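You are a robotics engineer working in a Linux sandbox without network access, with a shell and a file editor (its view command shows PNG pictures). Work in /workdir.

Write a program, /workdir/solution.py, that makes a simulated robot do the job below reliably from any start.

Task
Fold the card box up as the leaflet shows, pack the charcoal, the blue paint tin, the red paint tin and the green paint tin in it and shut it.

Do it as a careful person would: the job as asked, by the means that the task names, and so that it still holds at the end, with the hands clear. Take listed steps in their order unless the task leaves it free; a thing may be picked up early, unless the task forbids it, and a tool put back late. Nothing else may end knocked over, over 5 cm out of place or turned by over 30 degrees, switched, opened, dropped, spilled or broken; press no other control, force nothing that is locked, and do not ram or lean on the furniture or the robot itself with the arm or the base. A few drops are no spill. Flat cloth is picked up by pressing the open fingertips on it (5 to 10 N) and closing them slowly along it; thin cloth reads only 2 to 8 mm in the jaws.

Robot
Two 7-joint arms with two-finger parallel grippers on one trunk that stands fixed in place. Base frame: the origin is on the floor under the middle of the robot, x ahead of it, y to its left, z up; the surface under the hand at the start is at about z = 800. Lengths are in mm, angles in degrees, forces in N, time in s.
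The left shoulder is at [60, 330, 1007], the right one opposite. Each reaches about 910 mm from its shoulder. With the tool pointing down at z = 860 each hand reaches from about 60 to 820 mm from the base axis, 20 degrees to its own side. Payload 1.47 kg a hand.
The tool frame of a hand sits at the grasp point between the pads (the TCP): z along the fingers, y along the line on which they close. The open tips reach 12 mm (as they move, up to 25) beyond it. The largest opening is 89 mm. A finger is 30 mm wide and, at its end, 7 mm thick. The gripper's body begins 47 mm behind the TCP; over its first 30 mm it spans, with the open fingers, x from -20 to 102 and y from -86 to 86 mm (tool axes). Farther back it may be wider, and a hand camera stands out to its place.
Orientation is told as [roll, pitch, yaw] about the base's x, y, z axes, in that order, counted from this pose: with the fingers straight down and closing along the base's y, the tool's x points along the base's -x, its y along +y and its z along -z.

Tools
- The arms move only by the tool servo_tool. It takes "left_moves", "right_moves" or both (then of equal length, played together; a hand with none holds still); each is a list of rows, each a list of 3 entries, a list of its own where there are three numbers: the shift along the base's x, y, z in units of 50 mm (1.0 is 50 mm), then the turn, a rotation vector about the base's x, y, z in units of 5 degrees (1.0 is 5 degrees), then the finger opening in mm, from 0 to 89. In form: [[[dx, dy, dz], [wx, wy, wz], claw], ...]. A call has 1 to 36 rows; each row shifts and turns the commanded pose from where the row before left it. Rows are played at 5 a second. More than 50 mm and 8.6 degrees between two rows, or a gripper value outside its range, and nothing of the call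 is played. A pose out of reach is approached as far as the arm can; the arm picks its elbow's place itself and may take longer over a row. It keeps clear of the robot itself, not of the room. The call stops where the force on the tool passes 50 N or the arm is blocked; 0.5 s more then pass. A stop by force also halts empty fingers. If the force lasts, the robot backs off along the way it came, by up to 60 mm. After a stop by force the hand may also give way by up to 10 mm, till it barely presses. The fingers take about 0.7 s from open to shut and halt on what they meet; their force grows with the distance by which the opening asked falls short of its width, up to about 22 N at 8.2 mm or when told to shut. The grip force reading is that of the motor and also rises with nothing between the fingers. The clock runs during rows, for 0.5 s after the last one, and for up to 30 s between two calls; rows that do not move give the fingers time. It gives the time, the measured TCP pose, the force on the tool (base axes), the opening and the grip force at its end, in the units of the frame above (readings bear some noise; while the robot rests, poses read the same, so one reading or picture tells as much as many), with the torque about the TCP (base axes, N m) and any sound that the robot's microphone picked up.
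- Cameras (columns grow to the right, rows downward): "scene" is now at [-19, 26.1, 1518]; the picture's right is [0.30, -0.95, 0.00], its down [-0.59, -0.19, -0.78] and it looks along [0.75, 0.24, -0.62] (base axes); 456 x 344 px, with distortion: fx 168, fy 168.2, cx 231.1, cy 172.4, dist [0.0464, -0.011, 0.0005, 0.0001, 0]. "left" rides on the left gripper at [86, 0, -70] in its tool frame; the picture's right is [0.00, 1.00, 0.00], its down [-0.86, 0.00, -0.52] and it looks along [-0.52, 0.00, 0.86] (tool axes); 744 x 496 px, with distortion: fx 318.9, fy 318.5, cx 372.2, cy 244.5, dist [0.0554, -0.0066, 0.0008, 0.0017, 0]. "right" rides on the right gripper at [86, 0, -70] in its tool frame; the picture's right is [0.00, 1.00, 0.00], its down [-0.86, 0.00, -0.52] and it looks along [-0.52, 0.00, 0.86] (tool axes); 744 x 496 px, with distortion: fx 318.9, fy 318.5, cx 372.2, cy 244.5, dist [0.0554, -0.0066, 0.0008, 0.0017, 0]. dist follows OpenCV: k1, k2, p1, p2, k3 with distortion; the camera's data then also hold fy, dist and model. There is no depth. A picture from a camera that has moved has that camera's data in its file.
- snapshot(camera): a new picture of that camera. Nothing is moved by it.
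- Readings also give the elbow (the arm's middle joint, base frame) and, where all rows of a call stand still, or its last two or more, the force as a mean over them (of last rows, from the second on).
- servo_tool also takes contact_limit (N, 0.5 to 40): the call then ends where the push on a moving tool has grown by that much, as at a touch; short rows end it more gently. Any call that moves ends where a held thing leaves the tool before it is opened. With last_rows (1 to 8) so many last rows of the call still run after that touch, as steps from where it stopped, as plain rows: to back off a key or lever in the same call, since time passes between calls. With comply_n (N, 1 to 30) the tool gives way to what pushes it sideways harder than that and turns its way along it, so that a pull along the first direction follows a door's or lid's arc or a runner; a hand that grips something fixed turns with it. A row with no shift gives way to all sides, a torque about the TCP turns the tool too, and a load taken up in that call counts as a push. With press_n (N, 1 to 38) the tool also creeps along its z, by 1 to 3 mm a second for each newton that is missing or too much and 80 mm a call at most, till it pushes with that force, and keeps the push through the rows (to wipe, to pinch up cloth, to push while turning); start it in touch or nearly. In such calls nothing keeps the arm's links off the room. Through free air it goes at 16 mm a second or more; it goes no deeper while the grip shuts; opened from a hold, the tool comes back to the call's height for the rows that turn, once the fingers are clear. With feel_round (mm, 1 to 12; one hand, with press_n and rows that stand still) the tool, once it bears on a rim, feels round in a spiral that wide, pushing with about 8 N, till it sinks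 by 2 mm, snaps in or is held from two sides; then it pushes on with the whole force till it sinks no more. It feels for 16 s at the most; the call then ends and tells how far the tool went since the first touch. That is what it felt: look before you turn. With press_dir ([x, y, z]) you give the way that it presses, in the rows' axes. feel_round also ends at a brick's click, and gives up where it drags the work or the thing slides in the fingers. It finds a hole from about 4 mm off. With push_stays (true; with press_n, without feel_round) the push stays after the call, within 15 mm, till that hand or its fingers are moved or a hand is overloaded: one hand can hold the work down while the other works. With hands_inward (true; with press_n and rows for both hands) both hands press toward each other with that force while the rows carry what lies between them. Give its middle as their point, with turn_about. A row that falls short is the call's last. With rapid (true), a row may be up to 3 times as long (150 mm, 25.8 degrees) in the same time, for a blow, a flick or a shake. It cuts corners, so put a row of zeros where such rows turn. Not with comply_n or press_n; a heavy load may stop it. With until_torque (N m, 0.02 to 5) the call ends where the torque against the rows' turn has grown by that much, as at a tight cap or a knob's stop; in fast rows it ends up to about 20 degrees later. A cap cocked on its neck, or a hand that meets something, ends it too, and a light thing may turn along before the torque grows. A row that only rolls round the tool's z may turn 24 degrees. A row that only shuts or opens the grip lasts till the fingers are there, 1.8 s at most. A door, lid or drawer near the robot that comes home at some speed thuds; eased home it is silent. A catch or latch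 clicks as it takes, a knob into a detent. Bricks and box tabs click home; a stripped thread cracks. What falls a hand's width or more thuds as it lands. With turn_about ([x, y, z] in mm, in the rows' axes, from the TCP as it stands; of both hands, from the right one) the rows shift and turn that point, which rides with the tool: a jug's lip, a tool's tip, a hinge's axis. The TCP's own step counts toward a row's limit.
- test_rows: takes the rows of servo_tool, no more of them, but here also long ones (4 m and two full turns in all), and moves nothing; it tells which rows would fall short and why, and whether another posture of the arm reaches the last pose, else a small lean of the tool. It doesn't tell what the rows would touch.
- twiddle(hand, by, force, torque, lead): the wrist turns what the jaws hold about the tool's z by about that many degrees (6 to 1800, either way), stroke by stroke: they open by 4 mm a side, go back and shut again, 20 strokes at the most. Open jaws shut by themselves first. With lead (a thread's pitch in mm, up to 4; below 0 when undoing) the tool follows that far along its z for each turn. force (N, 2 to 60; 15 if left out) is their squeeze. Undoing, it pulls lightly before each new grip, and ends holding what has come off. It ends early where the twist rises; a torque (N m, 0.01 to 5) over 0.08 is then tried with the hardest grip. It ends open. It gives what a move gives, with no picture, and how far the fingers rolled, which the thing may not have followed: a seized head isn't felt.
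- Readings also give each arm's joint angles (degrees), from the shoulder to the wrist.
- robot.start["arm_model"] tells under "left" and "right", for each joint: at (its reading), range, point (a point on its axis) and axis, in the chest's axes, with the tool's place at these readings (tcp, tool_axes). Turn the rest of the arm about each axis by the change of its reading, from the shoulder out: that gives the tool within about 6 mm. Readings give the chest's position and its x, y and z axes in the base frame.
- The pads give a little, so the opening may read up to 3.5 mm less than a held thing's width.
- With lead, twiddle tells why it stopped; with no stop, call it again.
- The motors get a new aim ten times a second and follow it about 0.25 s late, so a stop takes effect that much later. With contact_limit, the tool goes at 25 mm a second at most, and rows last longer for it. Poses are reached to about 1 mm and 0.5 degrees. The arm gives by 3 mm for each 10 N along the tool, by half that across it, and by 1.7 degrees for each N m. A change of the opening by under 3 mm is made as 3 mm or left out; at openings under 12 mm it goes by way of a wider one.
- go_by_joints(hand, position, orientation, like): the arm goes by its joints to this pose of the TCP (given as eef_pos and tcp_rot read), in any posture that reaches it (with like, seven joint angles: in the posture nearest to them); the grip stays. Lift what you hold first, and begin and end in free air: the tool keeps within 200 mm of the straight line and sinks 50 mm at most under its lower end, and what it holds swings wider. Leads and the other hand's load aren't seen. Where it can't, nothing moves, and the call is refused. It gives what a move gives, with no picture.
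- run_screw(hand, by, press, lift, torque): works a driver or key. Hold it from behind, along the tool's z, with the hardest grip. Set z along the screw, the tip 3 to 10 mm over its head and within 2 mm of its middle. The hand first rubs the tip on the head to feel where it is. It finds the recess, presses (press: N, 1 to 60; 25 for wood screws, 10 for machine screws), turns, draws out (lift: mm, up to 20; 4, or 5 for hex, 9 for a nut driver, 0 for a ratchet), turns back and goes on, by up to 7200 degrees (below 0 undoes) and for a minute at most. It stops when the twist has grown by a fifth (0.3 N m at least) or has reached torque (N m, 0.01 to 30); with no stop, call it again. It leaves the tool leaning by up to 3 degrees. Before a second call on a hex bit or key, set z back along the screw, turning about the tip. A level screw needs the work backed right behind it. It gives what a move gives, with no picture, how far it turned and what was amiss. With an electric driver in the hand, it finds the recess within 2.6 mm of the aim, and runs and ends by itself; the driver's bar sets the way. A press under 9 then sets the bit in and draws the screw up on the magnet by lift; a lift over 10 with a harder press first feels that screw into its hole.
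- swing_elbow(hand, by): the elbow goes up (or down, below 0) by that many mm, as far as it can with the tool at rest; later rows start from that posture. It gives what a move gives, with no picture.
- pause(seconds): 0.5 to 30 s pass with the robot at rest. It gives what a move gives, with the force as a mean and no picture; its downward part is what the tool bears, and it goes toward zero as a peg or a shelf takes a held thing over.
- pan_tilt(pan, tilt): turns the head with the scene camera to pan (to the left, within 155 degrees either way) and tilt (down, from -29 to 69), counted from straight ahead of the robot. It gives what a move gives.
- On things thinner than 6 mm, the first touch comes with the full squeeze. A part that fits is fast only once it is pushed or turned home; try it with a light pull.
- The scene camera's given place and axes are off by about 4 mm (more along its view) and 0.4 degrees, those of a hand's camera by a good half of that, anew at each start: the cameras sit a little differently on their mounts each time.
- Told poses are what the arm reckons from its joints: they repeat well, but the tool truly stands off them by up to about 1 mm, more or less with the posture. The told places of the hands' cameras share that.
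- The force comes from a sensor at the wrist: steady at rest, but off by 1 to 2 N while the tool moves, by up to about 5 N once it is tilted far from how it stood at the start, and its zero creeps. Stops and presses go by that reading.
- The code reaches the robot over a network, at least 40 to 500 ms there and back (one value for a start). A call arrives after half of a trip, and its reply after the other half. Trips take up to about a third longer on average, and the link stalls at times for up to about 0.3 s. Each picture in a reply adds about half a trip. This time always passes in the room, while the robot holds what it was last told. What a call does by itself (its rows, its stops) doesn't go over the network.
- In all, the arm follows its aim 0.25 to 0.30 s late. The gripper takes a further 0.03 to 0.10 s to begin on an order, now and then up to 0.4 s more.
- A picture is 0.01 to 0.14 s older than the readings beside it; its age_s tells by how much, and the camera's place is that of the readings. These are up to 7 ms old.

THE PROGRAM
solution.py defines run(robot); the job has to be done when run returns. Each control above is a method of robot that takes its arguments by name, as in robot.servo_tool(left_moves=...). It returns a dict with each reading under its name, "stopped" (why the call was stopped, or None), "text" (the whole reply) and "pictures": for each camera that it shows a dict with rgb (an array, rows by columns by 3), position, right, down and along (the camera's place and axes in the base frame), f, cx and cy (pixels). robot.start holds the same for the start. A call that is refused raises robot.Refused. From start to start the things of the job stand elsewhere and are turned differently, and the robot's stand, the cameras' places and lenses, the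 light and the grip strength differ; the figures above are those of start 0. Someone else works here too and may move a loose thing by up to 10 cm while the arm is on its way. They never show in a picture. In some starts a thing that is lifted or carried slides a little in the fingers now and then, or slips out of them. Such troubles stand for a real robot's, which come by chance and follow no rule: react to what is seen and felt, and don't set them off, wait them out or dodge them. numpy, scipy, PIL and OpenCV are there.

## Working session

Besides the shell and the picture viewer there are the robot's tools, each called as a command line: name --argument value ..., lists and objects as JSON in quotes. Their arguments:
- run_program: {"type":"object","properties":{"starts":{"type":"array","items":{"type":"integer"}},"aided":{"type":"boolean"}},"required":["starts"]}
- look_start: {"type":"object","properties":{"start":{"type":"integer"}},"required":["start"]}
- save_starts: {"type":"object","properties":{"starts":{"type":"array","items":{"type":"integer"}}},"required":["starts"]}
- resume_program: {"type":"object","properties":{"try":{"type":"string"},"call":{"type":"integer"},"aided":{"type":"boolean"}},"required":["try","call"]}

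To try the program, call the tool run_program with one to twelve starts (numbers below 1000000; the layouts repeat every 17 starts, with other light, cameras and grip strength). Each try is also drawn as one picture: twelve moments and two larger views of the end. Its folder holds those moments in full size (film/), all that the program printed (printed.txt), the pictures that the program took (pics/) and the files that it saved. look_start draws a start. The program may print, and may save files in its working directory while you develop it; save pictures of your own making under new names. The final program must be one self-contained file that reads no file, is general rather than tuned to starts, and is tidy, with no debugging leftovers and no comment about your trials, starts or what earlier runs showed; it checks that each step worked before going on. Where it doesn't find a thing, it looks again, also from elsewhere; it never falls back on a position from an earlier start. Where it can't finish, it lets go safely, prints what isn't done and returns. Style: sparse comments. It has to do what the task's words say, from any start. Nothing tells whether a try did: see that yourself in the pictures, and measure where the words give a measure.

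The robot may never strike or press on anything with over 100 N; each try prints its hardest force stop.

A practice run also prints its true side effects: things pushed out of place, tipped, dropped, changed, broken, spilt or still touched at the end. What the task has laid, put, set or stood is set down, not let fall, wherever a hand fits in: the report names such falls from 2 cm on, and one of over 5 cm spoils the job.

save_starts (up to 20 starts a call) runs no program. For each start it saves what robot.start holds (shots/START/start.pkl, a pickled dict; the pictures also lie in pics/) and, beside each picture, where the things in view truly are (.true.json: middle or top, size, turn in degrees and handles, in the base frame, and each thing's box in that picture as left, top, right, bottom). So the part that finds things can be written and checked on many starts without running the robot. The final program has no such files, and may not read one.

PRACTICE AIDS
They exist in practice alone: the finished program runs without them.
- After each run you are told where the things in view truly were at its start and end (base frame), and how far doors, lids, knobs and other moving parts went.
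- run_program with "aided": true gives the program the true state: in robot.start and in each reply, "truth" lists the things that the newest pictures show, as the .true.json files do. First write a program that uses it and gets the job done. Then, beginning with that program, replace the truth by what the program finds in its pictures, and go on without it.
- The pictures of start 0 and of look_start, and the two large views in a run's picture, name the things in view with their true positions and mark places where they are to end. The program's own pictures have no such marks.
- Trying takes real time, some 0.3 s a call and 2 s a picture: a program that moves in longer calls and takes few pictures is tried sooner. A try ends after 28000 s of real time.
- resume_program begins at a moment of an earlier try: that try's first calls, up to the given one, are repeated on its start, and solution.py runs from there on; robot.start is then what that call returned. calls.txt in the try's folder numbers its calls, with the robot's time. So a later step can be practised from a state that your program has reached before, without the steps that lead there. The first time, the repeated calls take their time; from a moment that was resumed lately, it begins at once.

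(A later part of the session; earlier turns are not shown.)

```bash
cd /workdir; cat src/a_geo.py src/b_model.py src/b_sight.py
```

```text
"""Folds the card box, packs the charcoal and the three paint tins in it and shuts it."""
import re

import cv2
import numpy as np
from scipy.ndimage import binary_fill_holes, gaussian_filter1d, maximum_filter1d
from scipy.optimize import least_squares
from scipy.spatial.transform import Rotation

X, Y, Z = np.eye(3)
SHOULDER = {'left': np.array([60., 330, 1007]), 'right': np.array([60., -330, 1007])}
OTHER = {'left': 'right', 'right': 'left'}
LENS = np.array([86., 0, -70])
TABLE = 800.


class Failed(Exception):
    pass


def sin(a):
    return np.sin(np.radians(a))


def cos(a):
    return np.cos(np.radians(a))


def wrap(a):
    return (a + 180) % 360 - 180


def unit(v):
    return np.asarray(v, float) / np.linalg.norm(v)


def bearing(v):
    return np.degrees(np.arctan2(v[1], v[0]))


def heading(a):
    return np.array([cos(a), sin(a), 0])


def rot(axis, a):
    return Rotation.from_rotvec(unit(axis) * a, degrees=True).as_matrix()


def place(pose, points):
    """Box-frame points in the base frame; pose is x, y, yaw."""
    return np.asarray(points, float) @ rot(Z, pose[2]).T + [pose[0], pose[1], TABLE]


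EARS = {'ear' + a + b: (int(a + '1'), int(b + '1')) for a in '+-' for b in '+-'}
HINGES = ['side+', 'side-', *EARS, 'front', 'top', 'inner', 'back', 'lid', 'wing+', 'wing-', 'flap']


def panels(fold):
    """Each panel's middle plane in the box frame: a point of its hinge, the hinge's direction, the way out and the inner normal."""
    out = {'floor': (Z * 1.5, X, Y, Z)}

    def hang(name, point, hinge, flat, normal):
        a = fold[name]
        out[name] = point, hinge, flat * cos(a) + normal * sin(a), normal * cos(a) - flat * sin(a)
        return out[name]
    for e, chain in ((-1, (('front', 51), ('top', 6.3), ('inner', 48))), (1, (('back', 51), ('lid', 153), ('flap', 41)))):
        point, way, normal = Z * 1.5 + Y * e * 81.5, Y * e, Z
        for name, length in chain:
            _, _, way, normal = hang(name, point, X, way, normal)
            point = point + way * length
    for e, s in ((1, '+'), (-1, '-')):
        point, _, way, normal = hang('side' + s, Z * 1.5 + X * e * 91.5, Y, X * e, Z)
        hang('ear' + s + '+', point + Y * 78, way, Y, normal)
        hang('ear' + s + '-', point - Y * 78, way, -Y, normal)
        point, _, way, normal = out['lid']
        hang('wing' + s, point + X * e * 87, way, X * e, normal)
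    return out


CREASE, CUT, STEP = range(3)


def marks(fold):
    """What shows on the card: dark creases, dashed cut edges and steps in shade. Each has its panel, kind and ends."""
    frames, out = panels(fold), []
    flat = lambda *names: all(abs(fold[n]) < 8 for n in names)

    def add(panel, kind, along, away, lift=1.5):
        point, hinge, way, normal = frames[panel]
        out.append((panel, kind, point + np.outer(along * np.ones(2), hinge) + np.outer(away * np.ones(2), way) + normal * lift))
    covered, rolled = fold['lid'] > 45, fold['front'] > 70
    if flat('front'):
        for along in ((-85, -72), (-28, 28), (72, 85)):
            add('floor', CREASE, along, -81.5)
    if flat('front', 'top', 'inner'):
        add('inner', CREASE, (-85, 85), 0.5)
    if rolled:
        add('front', STEP, (-85, 85), 52.5, -1)
        add('inner', STEP, (-85, 85), -1, -1.5)
    else:
        add('floor', CREASE, (34, 66), -76)
        add('floor', CREASE, (-66, -34), -76)
    if fold['lid'] > 85:
        add('floor', CREASE, (-80, 80), -72.5, 50)
    if not covered:
        if flat('back'):
            add('floor', CREASE, (-85, 85), 81.5)
        add('lid', CREASE, (-82, 82), 0)
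        add('lid', CREASE if flat('flap') else STEP, (-76, 76), 153 if flat('flap') else 152)
        if fold['flap'] > 20:
            add('flap', STEP, (-66, 66), 41, 0)
    for e, s in ((1, '+'), (-1, '-')):
        if flat('side' + s):
            add('floor', CREASE, e * 91.5, (-72, 72))
            for k in (1, -1):
                add('floor', CREASE, e * 93, (k * 85, k * 130))
                add('side' + s, CREASE, k * 78.5, (6.5, 46.5))
        if fold['side' + s] > 50:
            add('side' + s, CUT, (-75, 75), 51, 0)
            if not covered:
                add('floor', STEP, e * 90, (-65, 65))
        for ear in ('ear' + s + '+', 'ear' + s + '-'):
            if fold[ear] > 50 and not covered and not (rolled and ear[-1] == '-'):
                add(ear, CUT, 51, (4, 30), 0)
                add(ear, CUT, (50, 44), (32, 54), 0)
        if not covered:
            add('lid', CREASE if flat('wing' + s) else STEP, e * (87 if flat('wing' + s) else 85.5), (12.5, 139.5))
            if fold['wing' + s] > 50:
                add('wing' + s, CUT, (56, 125), 41, 0)
    return out


class View:
    """A picture with its camera; mount corrects the camera's told place and axes."""

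    def __init__(self, picture, mount=np.zeros(6)):
        self.data, self.mount = picture, mount
        self.rgb = np.asarray(picture['rgb'], np.float32)
        self.axes = np.array([picture['right'], picture['down'], picture['along']])
        self.eye = np.array(picture['position'], float)
        self.grey = np.log(self.rgb.mean(2) + 12)
        soft = cv2.GaussianBlur(self.rgb, (0, 0), 1.2)
        brown = (soft[..., 0] - soft[..., 2] > 0.09 * soft[..., 0] + 4).astype(np.uint8)
        brown = cv2.morphologyEx(brown, cv2.MORPH_CLOSE, np.ones((7, 7), np.uint8))
        self.brown = cv2.erode(brown, np.ones((9, 9), np.uint8)).astype(np.float32)
        soft = cv2.GaussianBlur(self.grey, (0, 0), 0.8)
        u, v = cv2.Sobel(soft, -1, 1, 0) / 8, cv2.Sobel(soft, -1, 0, 1) / 8
        a, b, c = (cv2.GaussianBlur(k, (0, 0), 2) for k in (u * u, v * v, u * v))
        self.dashes = np.sqrt(np.maximum((a + b) / 2 - np.hypot((a - b) / 2, c), 0))
        self.near_brown = cv2.dilate(self.brown, np.ones((17, 17), np.uint8))

    def project(self, points, mount=None):
        mount, c = self.mount if mount is None else mount, self.data
        d = ((points - self.eye) @ self.axes.T - mount[:3]) @ Rotation.from_rotvec(mount[3:], degrees=True).as_matrix()
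        x, y = np.moveaxis(d[..., :2] / np.maximum(d[..., 2:], 1), -1, 0)
        k1, k2, p1, p2, k3 = c['dist']
        r = np.minimum(x * x + y * y, 3)
        u = x * k + 2 * p1 * x * y + p2 * (r + 2 * x * x)
        v = y * k + 2 * p2 * x * y + p1 * (r + 2 * y * y)
        return np.stack([u * c['f'] + c['cx'], v * c['fy'] + c['cy']], -1)

    def on_plane(self, pixels, z):
        """Where the pixels' rays meet a level plane."""
        c = self.data
        lens = np.array([[c['f'], 0, c['cx']], [0, c['fy'], c['cy']], [0, 0, 1]])
        flat = cv2.undistortPoints(pixels.astype(float)[:, None], lens, np.array(c['dist'], float))[:, 0]
        rays = np.c_[flat, np.ones(len(flat))] @ self.axes
        return self.eye + rays * (z - self.eye[2]) / np.minimum(rays[:, 2:], -1e-3)

    def plane(self, xs, ys, z):
        """Pixels of a level grid; rows run along x, columns along y."""
        return self.project(np.stack(np.broadcast_arrays(xs[:, None], ys[None], float(z)), -1))


def sample(image, pixels):
    flat = pixels.reshape(-1, *pixels.shape[-2:]).astype(np.float32)
    return cv2.remap(image, flat, None, cv2.INTER_LINEAR).reshape(pixels.shape[:-1] + image.shape[2:])


def find_table_edge(view):
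    """x of the bench's front edge: the strongest straight step from dark to bright."""
    xs, ys = np.arange(180., 680, 2), np.arange(-200., 700, 6)
    grey = sample(view.grey, view.plane(xs, ys, TABLE))
    grey[grey < 3.6] = np.nan
    step = grey[4:] - grey[:-4]
    seen = np.isfinite(step)
    score = np.clip(np.nan_to_num(step), -0.4, 0.4).sum(1) / np.maximum(seen.sum(1), 40)
    score = gaussian_filter1d(score, 1)
    return xs[score.argmax() + 2] if score.max() > 0.15 else None


def search_box(view, found, centre, span, yaws):
    """The pose, anywhere within span of centre, at which the level creases and cut edges fit the picture best."""
    half, m = int((span + 340) / 2), int(span / 2)
    axis, layers = np.arange(-half, half + 1) * 2., {}
    for _, kind, ends in found:
        run = np.abs(ends[1] - ends[0])
        if kind != STEP and run.max() > 8 * np.median(run):
            layers.setdefault((kind, 3 + 7 * round((ends[:, 2].mean() - 3) / 7)), []).append((run.argmax(), ends))
    planes = {}
    for kind, z in layers:
        pixels = view.plane(centre[0] + axis, centre[1] + axis, TABLE + z)
        planes[kind, z] = np.dstack([sample(image, pixels) for image in
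                                     ((-view.dashes, view.near_brown) if kind == CUT else (view.grey, view.brown))])
    best = (-1, None)
    for yaw in yaws:
        total, turn = 0, cv2.getRotationMatrix2D((half, half), -float(yaw), 1)
        for layer, lines in layers.items():
            grey, brown = cv2.split(cv2.warpAffine(planes[layer], turn, (len(axis), len(axis))))
            for k in {k for k, _ in lines}:
                g, b = (grey, brown) if k == 0 else (grey.T.copy(), brown.T)
                g = cv2.GaussianBlur(g, (0, 0), sigmaX=1, sigmaY=4)
                dark = np.minimum(np.roll(g, 3, 1), np.roll(g, -3, 1)) - g
                sums = np.cumsum(np.tanh(np.maximum(dark, 0) / 0.03) * b, 0)
                for ends in (ends for along, ends in lines if along == k):
                    a, c = np.sort(np.round(ends[:, k] / 2).astype(int)) + half - m
                    j = int(round(ends[:, 1 - k].mean() / 2)) + half - m
                    part = (sums[c:c + 2 * m + 1] - sums[a:a + 2 * m + 1])[:, j:j + 2 * m + 1]
                    total = total + (part.T if k else part)
        i, j = np.unravel_index(total.argmax(), total.shape)
        if total[i, j] > best[0]:
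            best = total[i, j], np.r_[centre[:2] + rot(Z, yaw)[:2, :2] @ [2. * (i - m), 2. * (j - m)], yaw]
    return best[1]


def pieces(found, length=30):
    ends, kinds = [], []
    for _, kind, (a, b) in found:
        n = max(1, round(np.linalg.norm(b - a) / length))
        ends += [[a + (b - a) * k / n, a + (b - a) * (k + 1) / n] for k in range(n)]
        kinds += [kind] * n
    return np.array(ends), np.array(kinds)


OFFSETS = np.arange(-32, 32.1, 0.5)


def responses(view, ends, kinds):
    """How strongly each piece's kind of mark shows at OFFSETS (mm) across it, whether card is seen there, and pixels per mm across."""
    a, b = np.moveaxis(view.project(ends), 1, 0)
    normal = (b - a)[:, ::-1] * [1, -1] / (np.linalg.norm(b - a, axis=1, keepdims=True) + 1e-6)
    normal *= view.data['f'] / np.maximum((ends.mean(1) - view.eye) @ view.axes[2], 30)[:, None]
    along = a[:, None] + (b - a)[:, None] * np.linspace(0.03, 0.97, 16)[:, None]
    pixels = along[:, :, None] + normal[:, None, None] * OFFSETS[:, None]
    grey, dashes = sample(view.grey, pixels).mean(1), np.sqrt(sample(view.dashes, pixels)).mean(1) ** 2
    soft = gaussian_filter1d(grey, 2.2)
    left, right = np.roll(soft, 8, 1) - soft, np.roll(soft, -8, 1) - soft
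    slope = np.abs(gaussian_filter1d(grey, 1.6, order=1))
    strength = np.choose(kinds[:, None], [np.minimum((left + right) / 2, 2 * np.minimum(left, right)) / 0.035,
                                          (dashes - np.maximum(np.roll(dashes, 12, 1), np.roll(dashes, -12, 1))) / 0.025,
                                          (slope - gaussian_filter1d(slope, 8)) / 0.012])
    seen = np.where(kinds[:, None] == CREASE, sample(view.brown, pixels).min(1), sample(view.near_brown, pixels).min(1))
    return np.maximum(strength, 0) * seen, seen > 0.5, normal


def match_marks(view, found, pose):
    """Finds the marks near pose. Gives the better pose, the matches, how clearly they show and their sum."""
    ends, kinds = pieces(found)
    middle, rows = ends.mean(1), np.arange(len(ends))
    strength, seen, normal = responses(view, place(pose, ends), kinds)
    trust = np.where(kinds == STEP, 0.6, 1)
    vote = np.tanh(strength) * trust[:, None]
    pixel, across = view.project(place(pose, middle)), normal / (normal ** 2).sum(1, keepdims=True)
    slope = np.array([((view.project(place(pose + d, middle)) - pixel) * across).sum(1) for d in np.eye(3)])
    tries = np.mgrid[-12:13, -12:13, -4:4.1:0.5].reshape(3, -1).T
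    index = np.clip(np.round((tries @ slope - OFFSETS[0]) * 2).astype(int), 12, len(OFFSETS) - 13)
    best = (maximum_filter1d(vote, 3)[rows, index].sum(1) - np.linalg.norm(tries * [1, 1, 2], axis=1) * 0.06).argmax()
    window = index[best][:, None] + np.arange(-5, 6)
    peak = strength[rows[:, None], window]
    weight = np.maximum(peak - 0.6 * peak.max(1, keepdims=True), 0) + 1e-9
    offset = (weight * OFFSETS[window]).sum(1) / weight.sum(1)
    votes = vote[rows[:, None], window[:, 3:-3]].max(1)
    is_x = np.abs(ends[:, 1] - ends[:, 0]).argmax(1) == 1
    clear = min(votes[k].sum() / ((trust * seen[rows, index[best]])[k].sum() + 1.5) for k in (is_x, ~is_x))
    return pose + tries[best], (view, middle, pixel + normal * offset[:, None], across, np.tanh(peak.max(1)) * trust), clear, votes.sum()


def solve(matches, pose, mount=None):
    """Least squares over the matches for the pose and, where one is given, the camera's mount."""
    def misses(p):
        own = None if mount is None else p[3:]
        out = [((v.project(place(p, m), own) - px) * n).sum(1) * w for v, m, px, n, w in matches]
        return np.concatenate(out + [(p[:3] - pose) * 0.02] + ([] if mount is None else [p[3:] / [4, 4, 5, .5, .5, .5]]))
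    return least_squares(misses, np.r_[pose, [] if mount is None else mount], loss='soft_l1', f_scale=0.5).x


def carried_by(hinge):
    return ('lid', 'flap', 'wing+', 'wing-') if hinge == 'back' else (hinge,)


def find_angle(view, pose, fold, name, angles):
    """The angle at which a raised panel's marks show best, and how clearly."""
    scores = []
    for a in angles:
        ends, kinds = pieces([mark for mark in marks({**fold, name: a}) if mark[0] in carried_by(name)])
        strength, seen, _ = responses(view, place(pose, ends), kinds)
        k = len(OFFSETS) // 2
        scores.append([np.tanh(strength[:, k] / w).sum() / max(seen[:, k].sum(), 0.6 * len(ends)) for w in (1, 4)])
    clear, sharp = gaussian_filter1d(np.array(scores), 0.7, axis=0).T
    return angles[sharp.argmax()], clear[sharp.argmax()]


def read_box(view, pose, fold, asked=None):
    """Pose and angles of the box, which may have been moved; the panel asked for may stand anywhere. None if it is not seen clearly."""
    fold, known = dict(fold), [mark for mark in marks(fold) if mark[0] not in carried_by(asked)]
    near = match_marks(view, known, pose)
    far = match_marks(view, known, search_box(view, known, pose, 130, pose[2] + np.arange(-36, 37, 2)))
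    pose = (far if far[3] > 1.12 * near[3] else near)[0]
    loose = [name for name in ('side-', 'side+', *EARS) if fold[name] > 50] if fold['front'] < 70 else ['back'] * (fold['flap'] > 20 > fold['lid'])
    for name in loose:
        low, high = (max(-1, fold[name] - 8), fold[name] + 8) if name == 'back' else (max(52, fold[name] - 16), fold[name] + 16)
        angle, clear = find_angle(view, pose, fold, name, np.arange(low, high, 1.))
        fold[name] = angle if clear > 0.55 else fold[name]
    if asked:
        angle, clear = find_angle(view, pose, fold, asked, np.arange(*{'back': (0, 50), 'flap': (22, 88)}.get(asked, (52, 112)), 1.))
        fold[asked] = angle if clear > (0.33 if asked == 'back' or abs(angle - 90) < 8 else 0.55) else 0
    pose, found, clear, _ = match_marks(view, marks(fold), pose)
    return solve([found], pose), fold, clear


def lid_is_down(view, pose):
    """A lid that is down leaves a dark gap along the front wall and hides neither side wall's top."""
    gap = [('floor', CREASE, np.array([[-75, -72.5, 51.5], [75, -72.5, 51.5]]))]
    tops = [('floor', CUT, np.array([[x, -72, 52.5], [x, -12, 52.5]])) for x in (-91.5, 91.5)]
    ends, kinds = pieces(gap + tops)
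    strength = responses(view, place(pose, ends), kinds)[0][:, np.abs(OFFSETS) <= 3].max(1)
    return np.sort(strength[kinds == CREASE])[1] > 8 and strength[kinds == CUT].min() > 0.5


def colours(view):
    """Brightness and two log colour ratios (blue to red, green to the others), relative to wood and card."""
    r, g, b = np.moveaxis(np.log(cv2.GaussianBlur(view.rgb, (0, 0), 0.7) + 8), -1, 0)
    split = np.dstack([(r + g + b) / 3, b - r, g - (r + b) / 2]).astype(np.float32)
    wood = split[:280][view.brown[:280] > 0.5]
    return split - np.median(wood[wood[:, 0] >= np.median(wood[:, 0])], 0) if len(wood) else split * 0


def find_board(view):
    """Corners of the blue-grey board that the goods lie on."""
    xs, ys = np.arange(200., 900, 2), np.arange(-600., 400, 2)
    light, blue, _ = np.moveaxis(cv2.GaussianBlur(sample(colours(view), view.plane(xs, ys, TABLE + 9)), (0, 0), 1), -1, 0)
    mask = ((blue > 0.32) & (blue < 0.9) & (light > -0.85) & (light < 0.04)).astype(np.uint8)
    _, labels, stats, _ = cv2.connectedComponentsWithStats(cv2.morphologyEx(mask, cv2.MORPH_OPEN, np.ones((3, 3), np.uint8)))
    for k in 1 + np.argsort(-stats[1:, 4])[:3]:
        box = cv2.minAreaRect((np.argwhere(labels == k) * 2. + [xs[0], ys[0]]).astype(np.float32))
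        if 135 < min(box[1]) < 175 and 255 < max(box[1]) < 305:
            return cv2.boxPoints(box).astype(float)


ROUND = np.array([heading(a) for a in range(0, 360, 15)])
TIN = np.concatenate([ROUND * r + Z * z for r, z in ((23, 10.5), (24, 9), (24, 3), (22, -8), (10, -10.5))])
STICKS = np.mgrid[-1:2:2, -1:2:2, -1:2:2].reshape(3, -1).T * [54.5, 18, 10.]


class Thing:
    """A tin or the charcoal fitted to its outlines: lying flat on the given height, or else in any pose."""

    def __init__(self, name, sightings, start, flat_on=None):
        shape = STICKS if name == 'charcoal' else TIN
        turn = lambda p: Rotation.from_rotvec([*p[3:5], 0], degrees=True).as_matrix() @ rot(Z, p[5])
        full = lambda p: p if flat_on is None else np.r_[p[:2], flat_on + shape[:, 2].max(), 0, 0, p[5:]]

        def misses(p):
            own = full(p)
            points = shape @ turn(own).T + own[:3]
            out = [((view.project(points) @ ROUND[:, :2].T).max(0) - reach) * ((own[:3] - view.eye) @ view.axes[2]) / view.data['f'] + p[6]
                   for view, reach in sightings]
            return np.concatenate(out + [(p - np.r_[start, 0]) * [0, 0, 0.1, 0.01, 0.01, 0.002, 5]])
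        fit = least_squares(misses, np.r_[start, 0], loss='soft_l1', f_scale=0.7, x_scale=[1, 1, 1, 3, 3, 3, 1], max_nfev=30)
        self.sightings, self.numbers, self.miss = sightings, full(fit.x)[:6], np.sqrt(np.mean(fit.fun[:-7] ** 2))
        self.centre, self.axes = self.numbers[:3], turn(self.numbers)
        self.points = shape @ self.axes.T + self.centre
        self.flat = flat_on is not None
        self.sure = self.flat or len(sightings) > 1


def outlines(view, name):
    """Outlines of the whole blobs that have the thing's colour, at several strictnesses."""
    light, blue, green = np.moveaxis(colours(view), -1, 0)
    masks = {'charcoal': [(light < dark) & (blue > 0.22) for dark in (-0.9, -1.2, -1.5)],
             'blue': [(blue > least) & (green < most) for least, most in ((0.7, -0.05), (0.9, 0), (1.15, 0))],
             'red': [(green < -least) & (blue < 0.2) for least in (0.22, 0.35)],
             'green': [green > least for least in (0.16, 0.26)]}
    for mask in masks[name]:
        mask = binary_fill_holes(cv2.morphologyEx(mask.astype(np.uint8), cv2.MORPH_CLOSE, np.ones((3, 3), np.uint8))).astype(np.uint8)
        core = cv2.morphologyEx(mask, cv2.MORPH_OPEN, cv2.getStructuringElement(cv2.MORPH_ELLIPSE, (11, 11)))
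        for outline in cv2.findContours(mask & cv2.dilate(core, np.ones((5, 5), np.uint8)), cv2.RETR_EXTERNAL, cv2.CHAIN_APPROX_NONE)[0]:
            if outline.min() > 0 and np.all(outline.max(0) < np.array(mask.shape[::-1]) - 1):
                yield outline[:, 0]


def see_thing(view, name, support, edge, earlier=None):
    """The thing as it fits best. One that does not lie flat is only sure once a second picture bears it out."""
    flat, odd = [], []
    for outline in outlines(view, name):
        rim = view.on_plane(outline, TABLE + 20)[:, :2].astype(np.float32)
        (middle, sides, turn), area = cv2.minAreaRect(rim), cv2.contourArea(rim)
        if not (edge < middle[0] < edge + 420 and abs(middle[1]) < 750 and (1900 < area < 9000 if name == 'charcoal' else 800 < area < 4200)):
            continue
        seen, turn = [(view, (outline @ ROUND[:, :2].T).max(0) + 0.5)], turn + 90 * (sides[1] > sides[0])
        flat.append(Thing(name, seen, np.r_[middle, TABLE + 20, 0, 0, turn], support(middle)))
        if flat[-1].miss > 1.4:
            tilts = [heading(turn) * 90, heading(turn + 90)] if name == 'charcoal' else ROUND[::6] * 55
            if earlier and np.linalg.norm(earlier.centre[:2] - middle) < 40:
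                seen = earlier.sightings[-1:] + seen
            odd += [Thing(name, seen, np.r_[middle, TABLE + 25, tilt[:2], turn]) for tilt in tilts]
    fits = [fit for fit in flat if fit.miss <= 1.4] or [fit for fit in odd if fit.miss < 1.8 and TABLE < fit.centre[2] < TABLE + 75]
    return min(fits, key=lambda fit: fit.miss, default=None)
```

```bash
cd /workdir; cat src/c_arms.py src/d_job.py src/g_run.py
```

```text
class Blocked(Failed):
    pass


def tip(opening):
    """How far the fingertips reach beyond the TCP."""
    return np.sqrt(55 ** 2 - (opening / 2 - 9) ** 2) - 31


def tool(camera, lean=0, toward=Y):
    """Tool axes: fingers down, or leant to point partly along toward, with the camera on the given side."""
    z = toward * sin(lean) - Z * cos(lean)
    x = unit(camera - z * (camera @ z))
    return np.column_stack([x, np.cross(z, x), z])


def stretch(hand, p, R):
    """Shoulder to wrist, which the arm spans up to 649 mm."""
    w = p - R[:, 2] * 269 - SHOULDER[hand]
    a = w @ R[:, 2]
    return np.hypot(a, np.sqrt(w @ w - a * a) - 76)


def within_reach(hand, point, R, offset, axis=None):
    """TCP pose that puts the tool's point offset at point, leant about it as far as the reach asks."""
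    out = np.cross(point - SHOULDER[hand], Z)
    axis = out if axis is None else axis * np.sign(axis @ out)
    for lean in range(50):
        Q = rot(axis, lean) @ R
        if stretch(hand, point - Q @ offset, Q) < 634:
            break
    return point - Q @ offset, Q


def swing_and_spin(R):
    n = np.cross(-Z, R[:, 2])
    swing = n / max(np.linalg.norm(n), 1e-9) * np.arctan2(np.linalg.norm(n), -R[2, 2])
    return swing, bearing(Rotation.from_rotvec(-swing).apply(R[:, 0]))


class Arms:
    """Moves by waypoints (TCP, axes, opening); None keeps what was."""

    def __init__(self, robot):
        self.robot, self.state, self.sounds = robot, dict(robot.start), ''
        self.aim = {h: self.measured(h) for h in SHOULDER}
        self.opening = {h: float(np.clip(self.width(h), 0, 89)) for h in SHOULDER}
        self.holding, self.carrying = dict.fromkeys(SHOULDER), False

    def note(self, reply):
        self.state.update(reply)
        self.sounds += ' '.join(line for line in reply['text'].splitlines() if 'heard' in line)
        return reply

    def measured(self, hand):
        R = Rotation.from_euler('xyz', self.state[hand + '_tcp_rot'], degrees=True).as_matrix()
        return np.array(self.state[hand + '_eef_pos'], float), R * [-1, 1, -1]

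    def force(self, hand):
        return np.array(self.state[hand + '_ft_force'], float)

    def width(self, hand):
        return self.state[hand + '_grip_width']

    def wait(self, seconds):
        self.note(self.robot.pause(seconds=seconds))

    def rows(self, hand, way, step=35, turn=7):
        """The way cut into waypoints a row apart."""
        (p0, R0), g0, rows = self.aim[hand], self.opening[hand], []
        for p, R, g in way:
            p, R, g = p0 if p is None else p, R0 if R is None else R, g0 if g is None else g
            w = Rotation.from_matrix(R @ R0.T).as_rotvec()
            n = int(np.ceil(max(1, np.linalg.norm(p - p0) / step, np.degrees(np.linalg.norm(w)) / turn)))
            rows += [(p0 + (p - p0) * k, Rotation.from_rotvec(w * k).as_matrix() @ R0, g0 + (g - g0) * k) for k in np.arange(1, n + 1) / n]
            p0, R0, g0 = p, R, g
        return rows

    def play(self, rows, **options):
        """Plays each hand's rows together. True where the call ended at a touch."""
        count = max(map(len, rows.values()))
        for k in range(0, count, 36):
            moves = {hand + '_moves': [] for hand in rows}
            for hand, way in rows.items():
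                for p, R, g in (way + way[-1:] * (count - len(way)))[k:k + 36]:
                    turn = Rotation.from_matrix(R @ self.aim[hand][1].T).as_rotvec(degrees=True)
                    moves[hand + '_moves'].append([((p - self.aim[hand][0]) / 50).tolist(), (turn / 5).tolist(), float(np.clip(g, 0, 89))])
                    self.aim[hand], self.opening[hand] = (p, R), g
            reply = self.note(self.robot.servo_tool(**moves, **options))
            stop = reply['stopped'] or ''
            if stop or 'press_n' in options or 'out of reach' in reply['text']:
                self.aim.update({hand: self.measured(hand) for hand in rows})
            if any(float(gap) > 10 for gap in re.findall(r'other arm; short by ([\d.]+)', reply['text'])):
                raise Blocked('the other arm is in the way')
            if 'as was asked' in stop:
                return True
            if 'left the tool' in stop:
                if self.carrying:
                    self.lose_load()
                done = k + int((re.findall(r'row (\d+)', stop) or [36])[0])
                return self.play({hand: self.rows(hand, way[min(done, len(way) - 1):], 49, 8.5) for hand, way in rows.items()}, **options)
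            if stop:
                self.holding = {hand: spot and 'loose' for hand, spot in self.holding.items()}
                raise Blocked(stop)
        return False

    def lose_load(self):
        self.carrying = False
        raise Blocked('it slipped from the fingers')

    def path(self, hand, way, step=35, turn=7, **options):
        return self.play({hand: self.rows(hand, way, step, turn)}, **options)

    def lower(self, hand, way):
        if self.path(hand, way, step=10, contact_limit=12):
            raise Blocked('something is in the way')

    def shift(self, hand, by, **options):
        return self.path(hand, [(self.aim[hand][0] + by, None, None)], **options)

    def grip(self, hand, opening, rows=3):
        self.path(hand, [(None, None, opening)] * rows)

    def fly(self, hand, goal, above=0):
        """Goes through free air, first up to the height above; the wrist turns the way that its joint allows."""
        p, R, g = goal
        for _ in range(3):
            (p0, R0), way = self.aim[hand], []
            if p0[2] + R0[2, 2] * 20 < TABLE + above - 10:
                p0, R0 = within_reach(hand, np.r_[(p0 + R0[:, 2] * 20)[:2], TABLE + above], R0, Z * 20)
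                way = [(p0, R0, None)]
            (s0, a0), (s1, a1) = swing_and_spin(R0), swing_and_spin(R)
            b0, b1 = bearing(p0 - SHOULDER[hand]), bearing(p - SHOULDER[hand])
            wrist = self.state[hand + '_joint angles'][6] * (1 if hand == 'left' else -1)
            spin = wrap(a1 - b1) - wrist - wrap(a0 - b0 - wrist) + wrap(b1 - b0)
            n = int(np.ceil(max(1, np.linalg.norm(p - p0) / 45, np.hypot(spin, np.degrees(np.linalg.norm(s1 - s0))) / 7.5)))
            for k in np.arange(1, n + 1) / n:
                way.append((p0 + (p - p0) * k, Rotation.from_rotvec(s0 + (s1 - s0) * k).as_matrix() @ tool(heading(a0 + spin * k)), g))
            self.path(hand, way, step=46, turn=8.5)
            at, axes = self.measured(hand)
            if np.linalg.norm(at - p) < 2.5 and Rotation.from_matrix(axes @ R.T).magnitude() < 0.014:
                return
            self.aim[hand], above = (at, axes), 0
        if np.linalg.norm(at - p) > 8:
            raise Blocked(f'the {hand} hand does not reach {np.round(p)}')

    def settle_posture(self, hand):
        """Elbow up and the camera facing away from the shoulder, so that the wrist has room both ways."""
        e = 1 if hand == 'left' else -1
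        try:
            self.note(self.robot.go_by_joints(hand=hand, position=[400, e * 330, 1090], orientation=[0, 0, 180],
                                              like=[0, -20, 0, 115, 0, 88, 0]))
        except self.robot.Refused:
            pass
        self.aim[hand] = self.measured(hand)


SEATS = {'charcoal': (0, 43), 'blue': (54, -22), 'red': (0, -22), 'green': (-54, -22)}
OUTLINE = np.array([[e * x, y, 0] for e in (1, -1) for x, y in
                    ((0, -191), (45, -191), (92, -191), (143, -136), (143, 0), (143, 136), (128, 262), (70, 327), (0, 327))], float)


def breadth(name):
    return 36 if name == 'charcoal' else 48


class Job(Arms):
    """Box frame: origin under the middle of the floor panel, y toward the lid, z up."""

    def __init__(self, robot):
        super().__init__(robot)
        self.pose = self.station = self.edge = self.board = None
        self.goods, self.laid = {}, set()
        self.fold = dict.fromkeys(HINGES, 0.)
        self.mount = {h: np.zeros(6) for h in SHOULDER}

    def at(self, hand, point, R, g=0, off=0, square=False):
        """Waypoint with the fingertips' middle, or the place off along the closing line, at a box-frame point."""
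        R = rot(Z, self.pose[2]) @ R
        p, Q = within_reach(hand, place(self.pose, point), R, np.array([0, off, tip(g)]), R[:, 1] if square else None)
        dip = (np.abs(Q[2, :2]) - np.abs(R[2, :2])) @ [15, g / 2 + 7]
        return p + Z * max(dip, 0), Q, g

    def local(self, point):
        return (point - place(self.pose, [0, 0, 0])) @ rot(Z, self.pose[2])

    def snap(self, camera):
        picture = self.note(self.robot.snapshot(camera=camera))['pictures'][camera]
        return View(picture, self.mount.get(camera, np.zeros(6)))

    def view(self, hand, target, azimuth=None, distance=310, g=None, above=130):
        """A picture with the base-frame target in the part that the fingers leave free."""
        if azimuth is None:
            azimuth = swing_and_spin(self.aim[hand][1])[1]
        sight = LENS + np.array([-sin(16), 0, cos(16)]) * distance
        self.fly(hand, (*within_reach(hand, np.array(target, float), tool(heading(azimuth)), sight), g), above)
        return self.snap(hand)

    def park(self, hand):
        self.let_go(hand)
        y = max(330, self.pose[1] + 330) if hand == 'left' else min(-250, self.pose[1] - 420)
        if np.linalg.norm(self.aim[hand][0] - [380, y, 1060]) > 60:
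            self.fly(hand, (np.array([380, y, 1060]), tool(X), None), 180)

    def survey(self):
        for hand in SHOULDER:
            self.settle_posture(hand)
        for x, y in ((520, 230), (600, 120), (480, 380)):
            view = self.view('left', [x, y, TABLE], 0, 420, 89)
            self.pose = search_box(view, marks(self.fold), np.array([x + 30., y]), 260, np.arange(-70, 290, 2))
            if match_marks(view, marks(self.fold), self.pose)[2] > 0.48:
                break
        else:
            raise Failed('the flat box was not found')
        self.calibrate('left', (0, -80, 80), 40)
        for back in (130, 200, 60):
            self.edge = find_table_edge(self.view('left', [self.pose[0] - back, self.pose[1], TABLE], 0, 380))
            if self.edge is not None and 60 < self.pose[0] - self.edge < 330:
                break
        else:
            raise Failed("the bench's edge was not found")
        self.park('left')
        for x, y in ((0, -380), (60, -480), (-40, -280)):
            self.board = find_board(self.view('right', [self.pose[0] + x, self.pose[1] + y, TABLE], 0, 400, 89))
            if self.board is not None:
                break
        else:
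            raise Failed('the board with the goods was not found')
        self.park('right')
        return True

    def calibrate(self, hand, turns, y):
        """Looks at the flat box from several sides, which tells how the camera sits on its mount."""
        matches = []
        for turn in turns * 2:
            target = place(self.pose, [0, y, 0])
            view = self.view(hand, target, bearing(target - SHOULDER[hand]) + turn, g=89)
            pose, _, clear = read_box(view, self.pose, self.fold)
            if clear > 0.45:
                matches = matches if np.linalg.norm((pose - self.pose)[:2]) < 20 else []
                matches.append(match_marks(view, marks(self.fold), pose)[1])
                self.pose = pose
            if len(matches) == len(turns):
                break
        if len(matches) > 1:
            result = solve(matches, self.pose, self.mount[hand])
            self.pose, self.mount[hand] = result[:3], result[3:]

    def look(self, hand, y=20, asked=None):
        """Finds the box again, if need be from farther off and from other sides. Gives the picture."""
        for azimuth, distance, aside in ((0, 320, 0), (0, 320, 0), (-25, 350, -20), (0, 400, 0), (30, 380, 70), (-30, 380, -70), (0, 320, 0)):
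            if distance > 350:
                self.park(OTHER[hand])
            view = self.view(hand, place(self.pose, [8, y + aside, 20]), azimuth, distance)
            pose, fold, clear = read_box(view, self.pose, self.fold, asked)
            if clear > 0.45:
                moved, self.pose, self.fold = np.linalg.norm((pose - self.pose)[:2]), pose, fold
                if moved < 30:
                    return view
        raise Failed('the box is not to be seen')

    def clear_of_board(self, x, yaw, outline):
        """The least y of the box at which the box-frame outline points keep off the board."""
        rim = np.concatenate([np.linspace(a, b, 30) for a, b in zip(self.board, np.roll(self.board, 1, 0))])
        points = place([x, 0, yaw], outline)
        near = np.abs(rim[:, None, 0] - points[None, :, 0]) < 30
        return np.max((rim[:, None, 1] - points[None, :, 1])[near], initial=-1000)

    def flat_station(self, x):
        room = np.r_[OUTLINE - Y * 15, [[0, -232, 0], [-170, -145, 0], [170, -145, 0]]]
        return np.array([x, max(170, self.clear_of_board(x, 0, room)), 0])

    def slide(self, goal):
        """Draws the flat card over the bench, clear of the board and the back; turning it takes both hands."""
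        start = self.pose.copy()
        start[2] = (start[2] + 70) % 360 - 70
        whole = goal[2] - start[2]
        turn = np.clip(1.2 * whole + 2.5 * np.sign(whole), -65, 65) if abs(whole) > 2.5 else 0
        deepest = max(self.edge + 335, place(start, OUTLINE)[:, 0].max())
        poses = [start]
        for k in np.linspace(0, 1, 6 + int(abs(turn) / 3))[1:]:
            x, y, yaw = start + np.r_[goal[:2] - start[:2], turn] * k
            x = min(x, deepest - place([0, 0, yaw], OUTLINE)[:, 0].max())
            poses.append(np.array([x, max(y, self.clear_of_board(x, yaw, OUTLINE) + 12), yaw]))
        across, ahead = heading(90 - start[2] - turn / 2), heading(-start[2] - turn / 2)
        grips = {'left': (Z * 3, tool(ahead, 15, -across))}
        if turn:
            arm = across * (112 if abs(across[0]) > 0.4 else 160)
            grips = {'left': (Z * 3 + arm, tool(ahead, 20, -across)), 'right': (Z * 3 - arm, tool(ahead, 25, across))}
        self.park('right')
        for hand, (spot, R) in grips.items():
            self.let_go(hand)
            self.fly(hand, self.at(hand, spot + Z * 110, R), 130)
            self.path(hand, [self.at(hand, spot + Z * 70, R)], step=25)
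            self.lower(hand, [self.at(hand, spot + Z * 10, R)])
            self.holding[hand] = 'loose'
            self.shift(hand, -Z * 18, contact_limit=3, step=2)
            grips[hand] = spot + Z * (self.aim[hand][0][2] - self.at(hand, spot, R)[0][2] - 4.5), R
        ways = {hand: [] for hand in grips}
        for self.pose in poses:
            for hand, (spot, R) in grips.items():
                ways[hand].append(self.at(hand, spot, R))
        self.play({hand: self.rows(hand, way, 49, 8.5) for hand, way in ways.items()})
        for hand in grips:
            self.let_go(hand)
        self.park('right')
        self.look('left', 50)

    def bring(self, x):
        self.station = self.flat_station(x)
        for _ in range(8):
            if np.all(np.abs([*(self.pose - self.station)[:2], wrap(self.pose[2])]) < [10, 18, 5]):
                return True
            self.slide(self.station)
        raise Blocked('the card could not be drawn into place')

    def hold(self, hand, x, y, look, camera=X, lean=35):
        """Pins the card with the shut fingertips, less hard at full stretch; the push stays while the other hand works."""
        other, toward = OTHER[hand], Y if hand == 'right' else -Y
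        R = tool(camera, lean, toward)
        for ease in (0, 3, 6):
            if self.holding[hand] != (x, y):
                self.park(other)
                self.let_go(hand)
                self.fly(hand, self.at(hand, np.array([x, y, 130]) - toward * 20, R), 150)
                self.path(hand, [self.at(hand, np.array([x, y, 80]) - toward * 9, R)], step=25)
                self.lower(hand, [self.at(hand, [x, y, 40], R), self.at(hand, [x, y, 22], R)])
                self.path(hand, [self.at(hand, [x, y, 9], R)])
                if y > 132:
                    self.fold['back'] = 0
                self.holding[hand] = (x, y)
                reach = np.linalg.norm((place(self.pose, [x, y, 0]) - SHOULDER[hand])[:2])
                try:
                    self.path(hand, [(None, None, None)] * 8, press_n=np.interp(reach, [770, 900], [32, 23]) - ease,
                              press_dir=[0, 0, -1], push_stays=True, comply_n=2)
                except Blocked:
                    continue
                self.look(other, look)
            if np.linalg.norm(self.fingertips(hand)[:2] - [x, y]) < 20 and self.force(hand)[2] > 14:
                return
            self.holding[hand] = 'loose'
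        raise Blocked('the card could not be held down')

    def fingertips(self, hand):
        p, R = self.measured(hand)
        return self.local(p + R[:, 2] * tip(np.clip(self.width(hand), 0, 89)))

    def let_go(self, hand):
        spot, self.holding[hand] = self.holding[hand], None
        if spot:
            if self.width(hand) > 2:
                self.grip(hand, min(89, self.width(hand) + 16), 2)
            p, R = self.measured(hand)
            p, Q = within_reach(hand, p + R[:, 2] * 20 + Z * 130, R, Z * 20)
            self.path(hand, [(self.aim[hand][0] + Z * 45, None, None), (p, Q, None)], step=25)
            self.aim[hand] = self.measured(hand)

def run(robot):
    job = Job(robot)
    steps = list(job.steps())
    try:
        while steps:
            job.step(*steps[0])
            steps.pop(0)
        print('The box is folded, packed and shut.')
    except Exception as trouble:
        print(f'{steps[0][0]}: {trouble}')
        print('Not done:', ', '.join(dict.fromkeys(step[0] for step in steps)))
        try:
            job.back_off()
        except (Failed, robot.Refused) as trouble:
            print('The hands may not be clear:', trouble)
```

```bash
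cd /workdir; cat src/e_fold.py
```

```text
    def crack(self, hand, hinge, out, length, R, push, top=62):
        """Presses the fingertips against a flat panel's free edge and carries it up. Gives how far out the edge lay."""
        out_base = rot(Z, self.pose[2]) @ out
        beside = lambda z: self.at(hand, hinge + out * (length + 14) + Z * z, R)
        self.fly(hand, beside(110), 130)
        self.path(hand, [beside(70)], step=25)
        for _ in range(2):
            self.lower(hand, [beside(30), beside(6)])
            rest = self.force(hand)
            sunk = 0 if self.shift(hand, -Z * 12, contact_limit=2, step=1.5) else 7
            p = self.aim[hand][0] - Z * 1.2
            self.path(hand, [(p, None, None), (p - out_base * 9, None, None)], step=3)
            for _ in range(7):
                felt = self.force(hand) - rest
                missing = push - felt @ out_base + 0.3 * max(felt[2], 0)
                if missing < 1.5:
                    break
                self.shift(hand, -out_base * np.clip(missing / 1.5, 1, 5) + Z * min(0, felt[2] - 1) * 0.1, step=2)
            error = (self.fingertips(hand) - hinge) @ out - 7 - length
            preload = (self.measured(hand)[0] - self.aim[hand][0]) @ out_base
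            if missing > 5 or abs(error) > 14:
                self.shift(hand, out_base * 45 + Z * 3, step=12)
                break
            way, firm = [], max(preload, 7) + 2
            for t in np.r_[2:40:2, 40:top + 1:4]:
                r = length - np.interp(t, [0, 16, 34, top], [preload, firm, firm, 5])
                way.append(self.at(hand, hinge + out * (error + r * cos(t) + 1.5 * sin(t) + 7) + Z * (1.5 + r * sin(t) - 1.5 * cos(t) - sunk), R))
            self.path(hand, way)
            self.wait(3)
            carried = np.linalg.norm(self.force(hand) - rest) > 2
            self.shift(hand, out_base * 45 + Z * 3, step=12)
            if carried:
                return error
        return 0.

    def overfold(self, hand, hinge, out, length, R, top):
        """Sweeps a half-raised panel far past upright and dwells, as the crease springs back."""
        r, k = length - 9, length / 51
        point = lambda d, z: self.at(hand, hinge + out * (d + 7) + Z * z, R)
        arc = lambda t, r=r: point(r * cos(t) + 1.5 * sin(t), 1.5 + r * sin(t) - 1.5 * cos(t))
        if self.measured(hand)[0][2] > TABLE + 80:
            self.fly(hand, point(length + 15, 110), 130)
        self.path(hand, [point(length + 15, 30), point(length + 11, 5), point(length + 1, 5)], step=15)
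        rest = self.force(hand)
        sweep = [point(45.5 * k, 11 * k), point(33.5 * k, 22 * k), point(18.5 * k, 32 * k)]
        self.path(hand, sweep + [arc(t, np.interp(t, [90, 130], [r - 3, r])) for t in np.arange(90, min(top, 139), 6)], step=6)
        for t in np.r_[144:top:6, top]:
            self.path(hand, [arc(t)])
            if (self.force(hand) - rest)[2] > 22:
                break
        self.wait(7)
        self.path(hand, [arc(a) for a in np.arange(t - 15, 89, -15)] + [point(length - 5, r), point(length - 5, 110)], step=20)

    def fold_panel(self, name, hinge, out, length, top):
        hand, R, hinge = 'left', tool(Y if out[0] else X), np.array(hinge, float)
        if self.fold[name] < 40:
            hinge += out * np.clip(self.crack(hand, hinge - Y * 29 * abs(out[0]), out, length, R, 14), -4, 4)
        self.overfold(hand, hinge, out, length, R, top)
        self.fold[name] = 0.65 * (top - 12)
        self.look(hand, max(20, hinge[1] - 30), name)

    def fold_side(self, name):
        """The near side overhangs the bench, so that the fingertips can reach below its edge."""
        e = int(name[-1] + '1')
        self.bring(np.clip(440, self.edge + 105, self.edge + (122 if e < 0 else 140)))
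        self.hold('right', 0, -40, 20)
        self.fold_panel(name, (e * 91.5, 15, 0), X * e, 51, 162)
        return self.fold[name] > 68

    def fold_ear(self, name, top=146):
        """One finger backs the side wall while the other swings the ear in."""
        ex, ey = EARS[name]
        hand = 'right' if name == 'ear--' else 'left'
        if hand == 'right':
            self.hold('left', 0, 55, -30)
        elif ey < 0:
            self.hold('right', -50, -112, 20, Y)
        else:
            self.hold('right', 0, -40, 20)
        R = tool(Y * ey)
        off = -ex * np.sign(R[0, 1]) / 2

        def swing(t, z=14, out=0):
            inner = np.interp(t, [90, 130], [95, 91.5]) - 38 * sin(t) + np.interp(t, [70, 100], [8, 0]) + out
            g = np.interp(t, [0, 90, 130], [150, 113, 93]) + out - inner
            y = 93 + 38 * cos(t) + np.interp(t, [0, 90], [-8, 1.5])
            return self.at(hand, [ex * inner, ey * y, z], R, g, off * g)
        beside = lambda z: self.at(hand, [ex * 146, ey * 103, z], R)
        self.fly(hand, beside(110), 130)
        self.path(hand, [beside(70)], step=25)
        self.lower(hand, [beside(40), beside(14)])
        self.path(hand, [swing(0, 14, 12)] + [swing(t) for t in np.r_[0:top:10, top]], step=9)
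        self.wait(8)
        self.path(hand, [swing(t) for t in np.arange(140, 59, -10)] + [swing(60, 110)], step=20)
        self.fold[name] = 88
        self.look(hand, 20 if hand == 'left' else -30, name)
        return self.fold[name] > 76

    def take_end(self, hand, hinge_y, length):
        """Pinches the half-raised end panel of the blank upright, as a handle."""
        e, R = np.sign(hinge_y), tool(X)
        pad = lambda d, z, g: self.at(hand, [0, hinge_y + e * d, z], R, g, -e * g / 2, True)
        k = length / 51
        self.fly(hand, pad(length + 10, 110, 75), 110)
        self.path(hand, [pad(length + 10, 70, 75), pad(length + 6, 40, 75), pad(length + 2, 7, 72)], step=15)
        self.path(hand, [pad(45 * k, 7, 66), pad(33 * k, 17 * k, 58), pad(21 * k, 24 * k, 48), pad(9, 24 * k, 30),
                         pad(2.5, 22 * k, 10), pad(0, 22 * k, 0)] + [(None, None, 0)] * 3, step=5)
        return self.width(hand) > 1.2

    def flatten_front(self):
        """Strokes the front panels flat again from inside the box, for a fresh start."""
        hand = 'right'
        spot = lambda y, z: self.at(hand, [0, y, z], tool(X), 0, 0, True)
        self.fly(hand, spot(-40, 110), 140)
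        self.lower(hand, [spot(-40, 30)])
        self.path(hand, [spot(y, z) for y, z in ((-75, 30), (-95, 22), (-108, 4), (-122, 4), (-130, 25), (-155, 22), (-172, 3))], step=6)
        self.wait(8)
        self.shift(hand, Z * 100)
        self.fold['front'] = min(self.fold['front'], 11)
        self.look(hand, -30)

    def raise_front(self):
        """Raises the front wall by its end, then creases the narrow wall top with the pads as a splint on the fold beside it."""
        hand, R = 'right', tool(X)
        pad = lambda y, z, g: self.at(hand, [0, y, z], R, g, g / 2, True)
        self.hold('left', 0, 55, -30)
        if self.fold['inner']:
            self.flatten_front()
        self.fold['inner'] = 20
        if not self.fold['front']:
            error = self.crack(hand, -Y * 138.8, -Y, 51, R, 11, 68)
            self.pose[:2] -= heading(self.pose[2] + 90)[:2] * np.clip(error, -6, 6)
        raised = self.take_end(hand, -138.8, 51)
        if raised:
            foot, self.fold['front'] = 22 - self.fold['front'], 30
            self.path(hand, [pad(-81.5 - 56.5 * cos(a), foot + 54 * sin(a), 0) for a in np.arange(0, 86, 5)])
            self.wait(4)
            self.path(hand, [pad(-88, foot + 55, 30)] * 2 + [pad(*way) for way in ((-124, 72, 58), (-124, 33, 58), (-108, 39, 54), (-91, 45, 46))], step=9)
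            self.path(hand, [pad(-91, 52.5, g) for g in (44, 44, 30, 20, 10, 0, 0, 0)])
            raised = 1.2 < self.width(hand) < 8
        if raised:
            arc = [pad(-81.5 - 51 * cos(a), 3 + 50 * sin(a), 0) for a in np.arange(0, 81, 5)]
            self.path(hand, arc[::-1])
            rest = self.force(hand)
            for y in (-129, -126, -123, -120, -117):
                self.path(hand, [pad(y, 2, 0)] * 2)
                if np.linalg.norm(self.force(hand) - rest) > 21:
                    break
            self.wait(6)
            self.path(hand, arc)
            self.wait(2)
            self.path(hand, [pad(-115, 60, 40), pad(-135, 72, 70), pad(-140, 125, 70)], step=15)
            self.fold.update(front=33, top=33, inner=14)
        else:
            self.grip(hand, 60)
            self.shift(hand, Z * 110)
        self.look(hand, -30)
        return raised

    def astride(self, inner, outer, z, lean=0):
        """Waypoint of the right hand with its pads on either side of the front wall."""
        return self.at('right', [lean * 0.55, (inner + outer) / 2, z + 15 * sin(lean)], tool(X, lean, X), inner - outer, 0, True)

    def press_tabs(self):
        """A light pinch keeps the tabs over their slots while the leaning palm presses on the wall top. True at their clicks."""
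        hand, jaws = 'right', self.astride
        self.path(hand, [jaws(-72, -85, 14)] * 2 + [jaws(-72, -85, 12, 45)], step=5, turn=5)
        for push in (25, 29, 33):
            self.path(hand, [jaws(-75.5, -83.5, 12, 45)] * 4)
            for z in range(3, -22, -3):
                self.path(hand, [jaws(-75.5, -83.5, z, 45)], step=2)
                if self.force(hand)[2] > push:
                    break
            self.path(hand, [jaws(-73, -86, z, 45)] * 6 + [jaws(-73, -86, 12, 45)], step=6)
            if self.sounds.count('click') >= 2:
                return True
        return False

    def front_stands(self):
        """Feels outside the front wall, where it would lean if its tabs had not caught."""
        outside = lambda z: self.astride(-104, -104, z)
        self.path('right', [outside(100), outside(80)], step=20)
        touched = self.path('right', [outside(32)], step=8, contact_limit=6)
        self.path('right', [outside(100)], step=20)
        return not touched

    def roll_front(self):
        """Stands the front wall up and rolls the inner wall over the ears into its slots."""
        hand, jaws = 'right', self.astride
        tilted = lambda y, z, tilt: self.at(hand, [0, y, z], tool(X, tilt, Y), 44, 22, True)
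        squeeze = ((-49, 22), (-51, 12), (-54, 6), (-58, 6), (-62, 8), (-66, 9), (-70, 11), (-73, 13), (-77, 13), (-77, 7))
        self.hold('left', 0, 55, -30)
        self.fly(hand, tilted(-205, 110, 40), 140)
        self.path(hand, [tilted(-205, 48, 40), tilted(-145, 38, 40)], step=15)
        self.path(hand, [tilted(-83.5 - 44 * cos(a), 1.5 + 44 * sin(a), 40) for a in range(40, 91, 10)], step=8)
        self.fold.update(front=50, top=38, inner=68)
        try:
            self.path(hand, [tilted(-83.5, 45, 0), jaws(-46, -84, 32)], step=5)
            self.path(hand, [jaws(y, -83.5, z) for y, z in squeeze for _ in (0, 1)], step=5)
            latched = self.press_tabs()
        finally:
            self.grip(hand, 56)
        self.shift(hand, Z * 90, step=20)
        latched = latched or self.front_stands()
        if latched:
            self.fold.update({'front': 90, 'top': 83, 'inner': 96, 'side+': 90, 'side-': 90, 'ear+-': 90, 'ear--': 90})
        self.look(hand, -30)
        return latched

    def draw_tray(self, x):
        """Draws the box by its front wall as near to the right arm as the board lets it."""
        hand, room = 'right', [[dx, -102, 0] for dx in (-80, -40, 0, 40, 80)]
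        pinch = lambda z, g: self.at(hand, [0, -78, z], tool(X), g, 0, True)
        self.park('left')
        self.let_go(hand)
        self.look(hand)
        self.fly(hand, pinch(110, 34), 130)
        self.path(hand, [pinch(70, 34)], step=25)
        self.lower(hand, [pinch(33, 34)])
        self.holding[hand] = 'wall'
        self.path(hand, [pinch(33, 0)] * 4)
        if 6 < self.width(hand) < 14:
            start, way = self.pose.copy(), []
            for k in np.linspace(0, 1, 9)[1:]:
                dx, y, yaw = start + np.r_[x - start[0], 50 - start[1], -wrap(start[2])] * k
                self.pose = np.array([dx, max(y, self.clear_of_board(dx, yaw, room)), yaw])
                way.append(pinch(33, 0))
            self.path(hand, way, step=12)
            self.station = self.pose
        self.let_go(hand)
        self.look(hand)
        return abs(self.pose[0] - x) < 10 and abs(wrap(self.pose[2])) < 4

    def raise_back(self):
        """Stands the back wall and the lid up by the flap, then lays them back, so that the wings can be folded on the bench."""
        hand, R = 'left', tool(X)
        pad = lambda y, z, g: self.at(hand, [0, y, z], R, g, -g / 2, True)
        if self.fold['flap'] < 25:
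            self.hold('right', 0, 168, 200, X, 40)
            self.crack(hand, Y * 285.5, Y, 41, R, 14, 68)
            self.fold['flap'] = 35
        self.hold('right', 0, 45, 170)
        raised = self.take_end(hand, 285.5, 41)
        if raised:
            arc = [pad(81.5 + 203 * cos(a), 17.7 + 203 * sin(a), 0) for a in np.arange(0, 93, 4)]
            self.path(hand, arc)
            raised = self.width(hand) > 1.2
            self.path(hand, arc[::-1] if raised else [pad(305, 240, 0)])
            self.wait(5)
            self.path(hand, [pad(305, 18, 40), pad(330, 20, 70)] if raised else [pad(330, 240, 70)], step=15)
        self.fold.update(flap=50 * raised, back=3 * raised)
        self.shift(hand, Z * 100)
        self.look(hand, 170)
        return raised

    def fold_wing(self, name):
        e = int(name[-1] + '1')
        self.hold('right', 0, 168, 200, X, 40)
        self.fold_panel(name, (e * 87, 232, 0), X * e, 41, 164)
        return self.fold[name] > 85

    def fold_flap(self):
        """The flap is left short of upright: its spring against the front wall is what keeps the lid shut."""
        self.hold('right', 0, 168, 200, X, 40)
        self.fold_panel('flap', (0, 285.5, 0), Y, 41, 123)
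        return self.fold['flap'] > 60

    def raise_lid(self):
        """Stands the lid up by a wing while the right hand holds a side wall, and lets it lean back."""
        hand, R, Q = 'left', tool(-Y, 40, -Y), tool(Y, 45, Y)

        def grasp(a, g, back=0):
            turn = rot(X, a)
            return self.at(hand, np.array([0, 81.5, 1.5]) + turn @ (np.array([-86.5, 142, 16]) - R[:, 2] * back), turn @ R, g)
        self.fly('right', self.at('right', [91.5, -40, 110], Q, 30), 150)
        self.lower('right', [self.at('right', [91.5, -10, z], Q, 30) for z in (70, 33)])
        self.holding['right'] = 'wall'
        self.grip('right', 0)
        a = max(0, self.fold['back'] - 5)
        self.fly(hand, grasp(a, 34, 130), 150)
        self.path(hand, [grasp(a, 34), grasp(a, 0)] + [(None, None, 0)] * 3, step=20)
        if self.width(hand) > 1.2:
            self.path(hand, [grasp(t, 0) for t in np.arange(a + 4, 81, 4)])
            self.wait(7)
            self.path(hand, [grasp(t, 0) for t in np.arange(76, 39, -6)])
            a = 40
        self.path(hand, [grasp(a, 34)] * 2 + [grasp(a, 34, 110)], step=15)
        self.park(hand)
        self.let_go('right')
        self.look('right', 50, 'back')
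        return self.fold['back'] > 25
```

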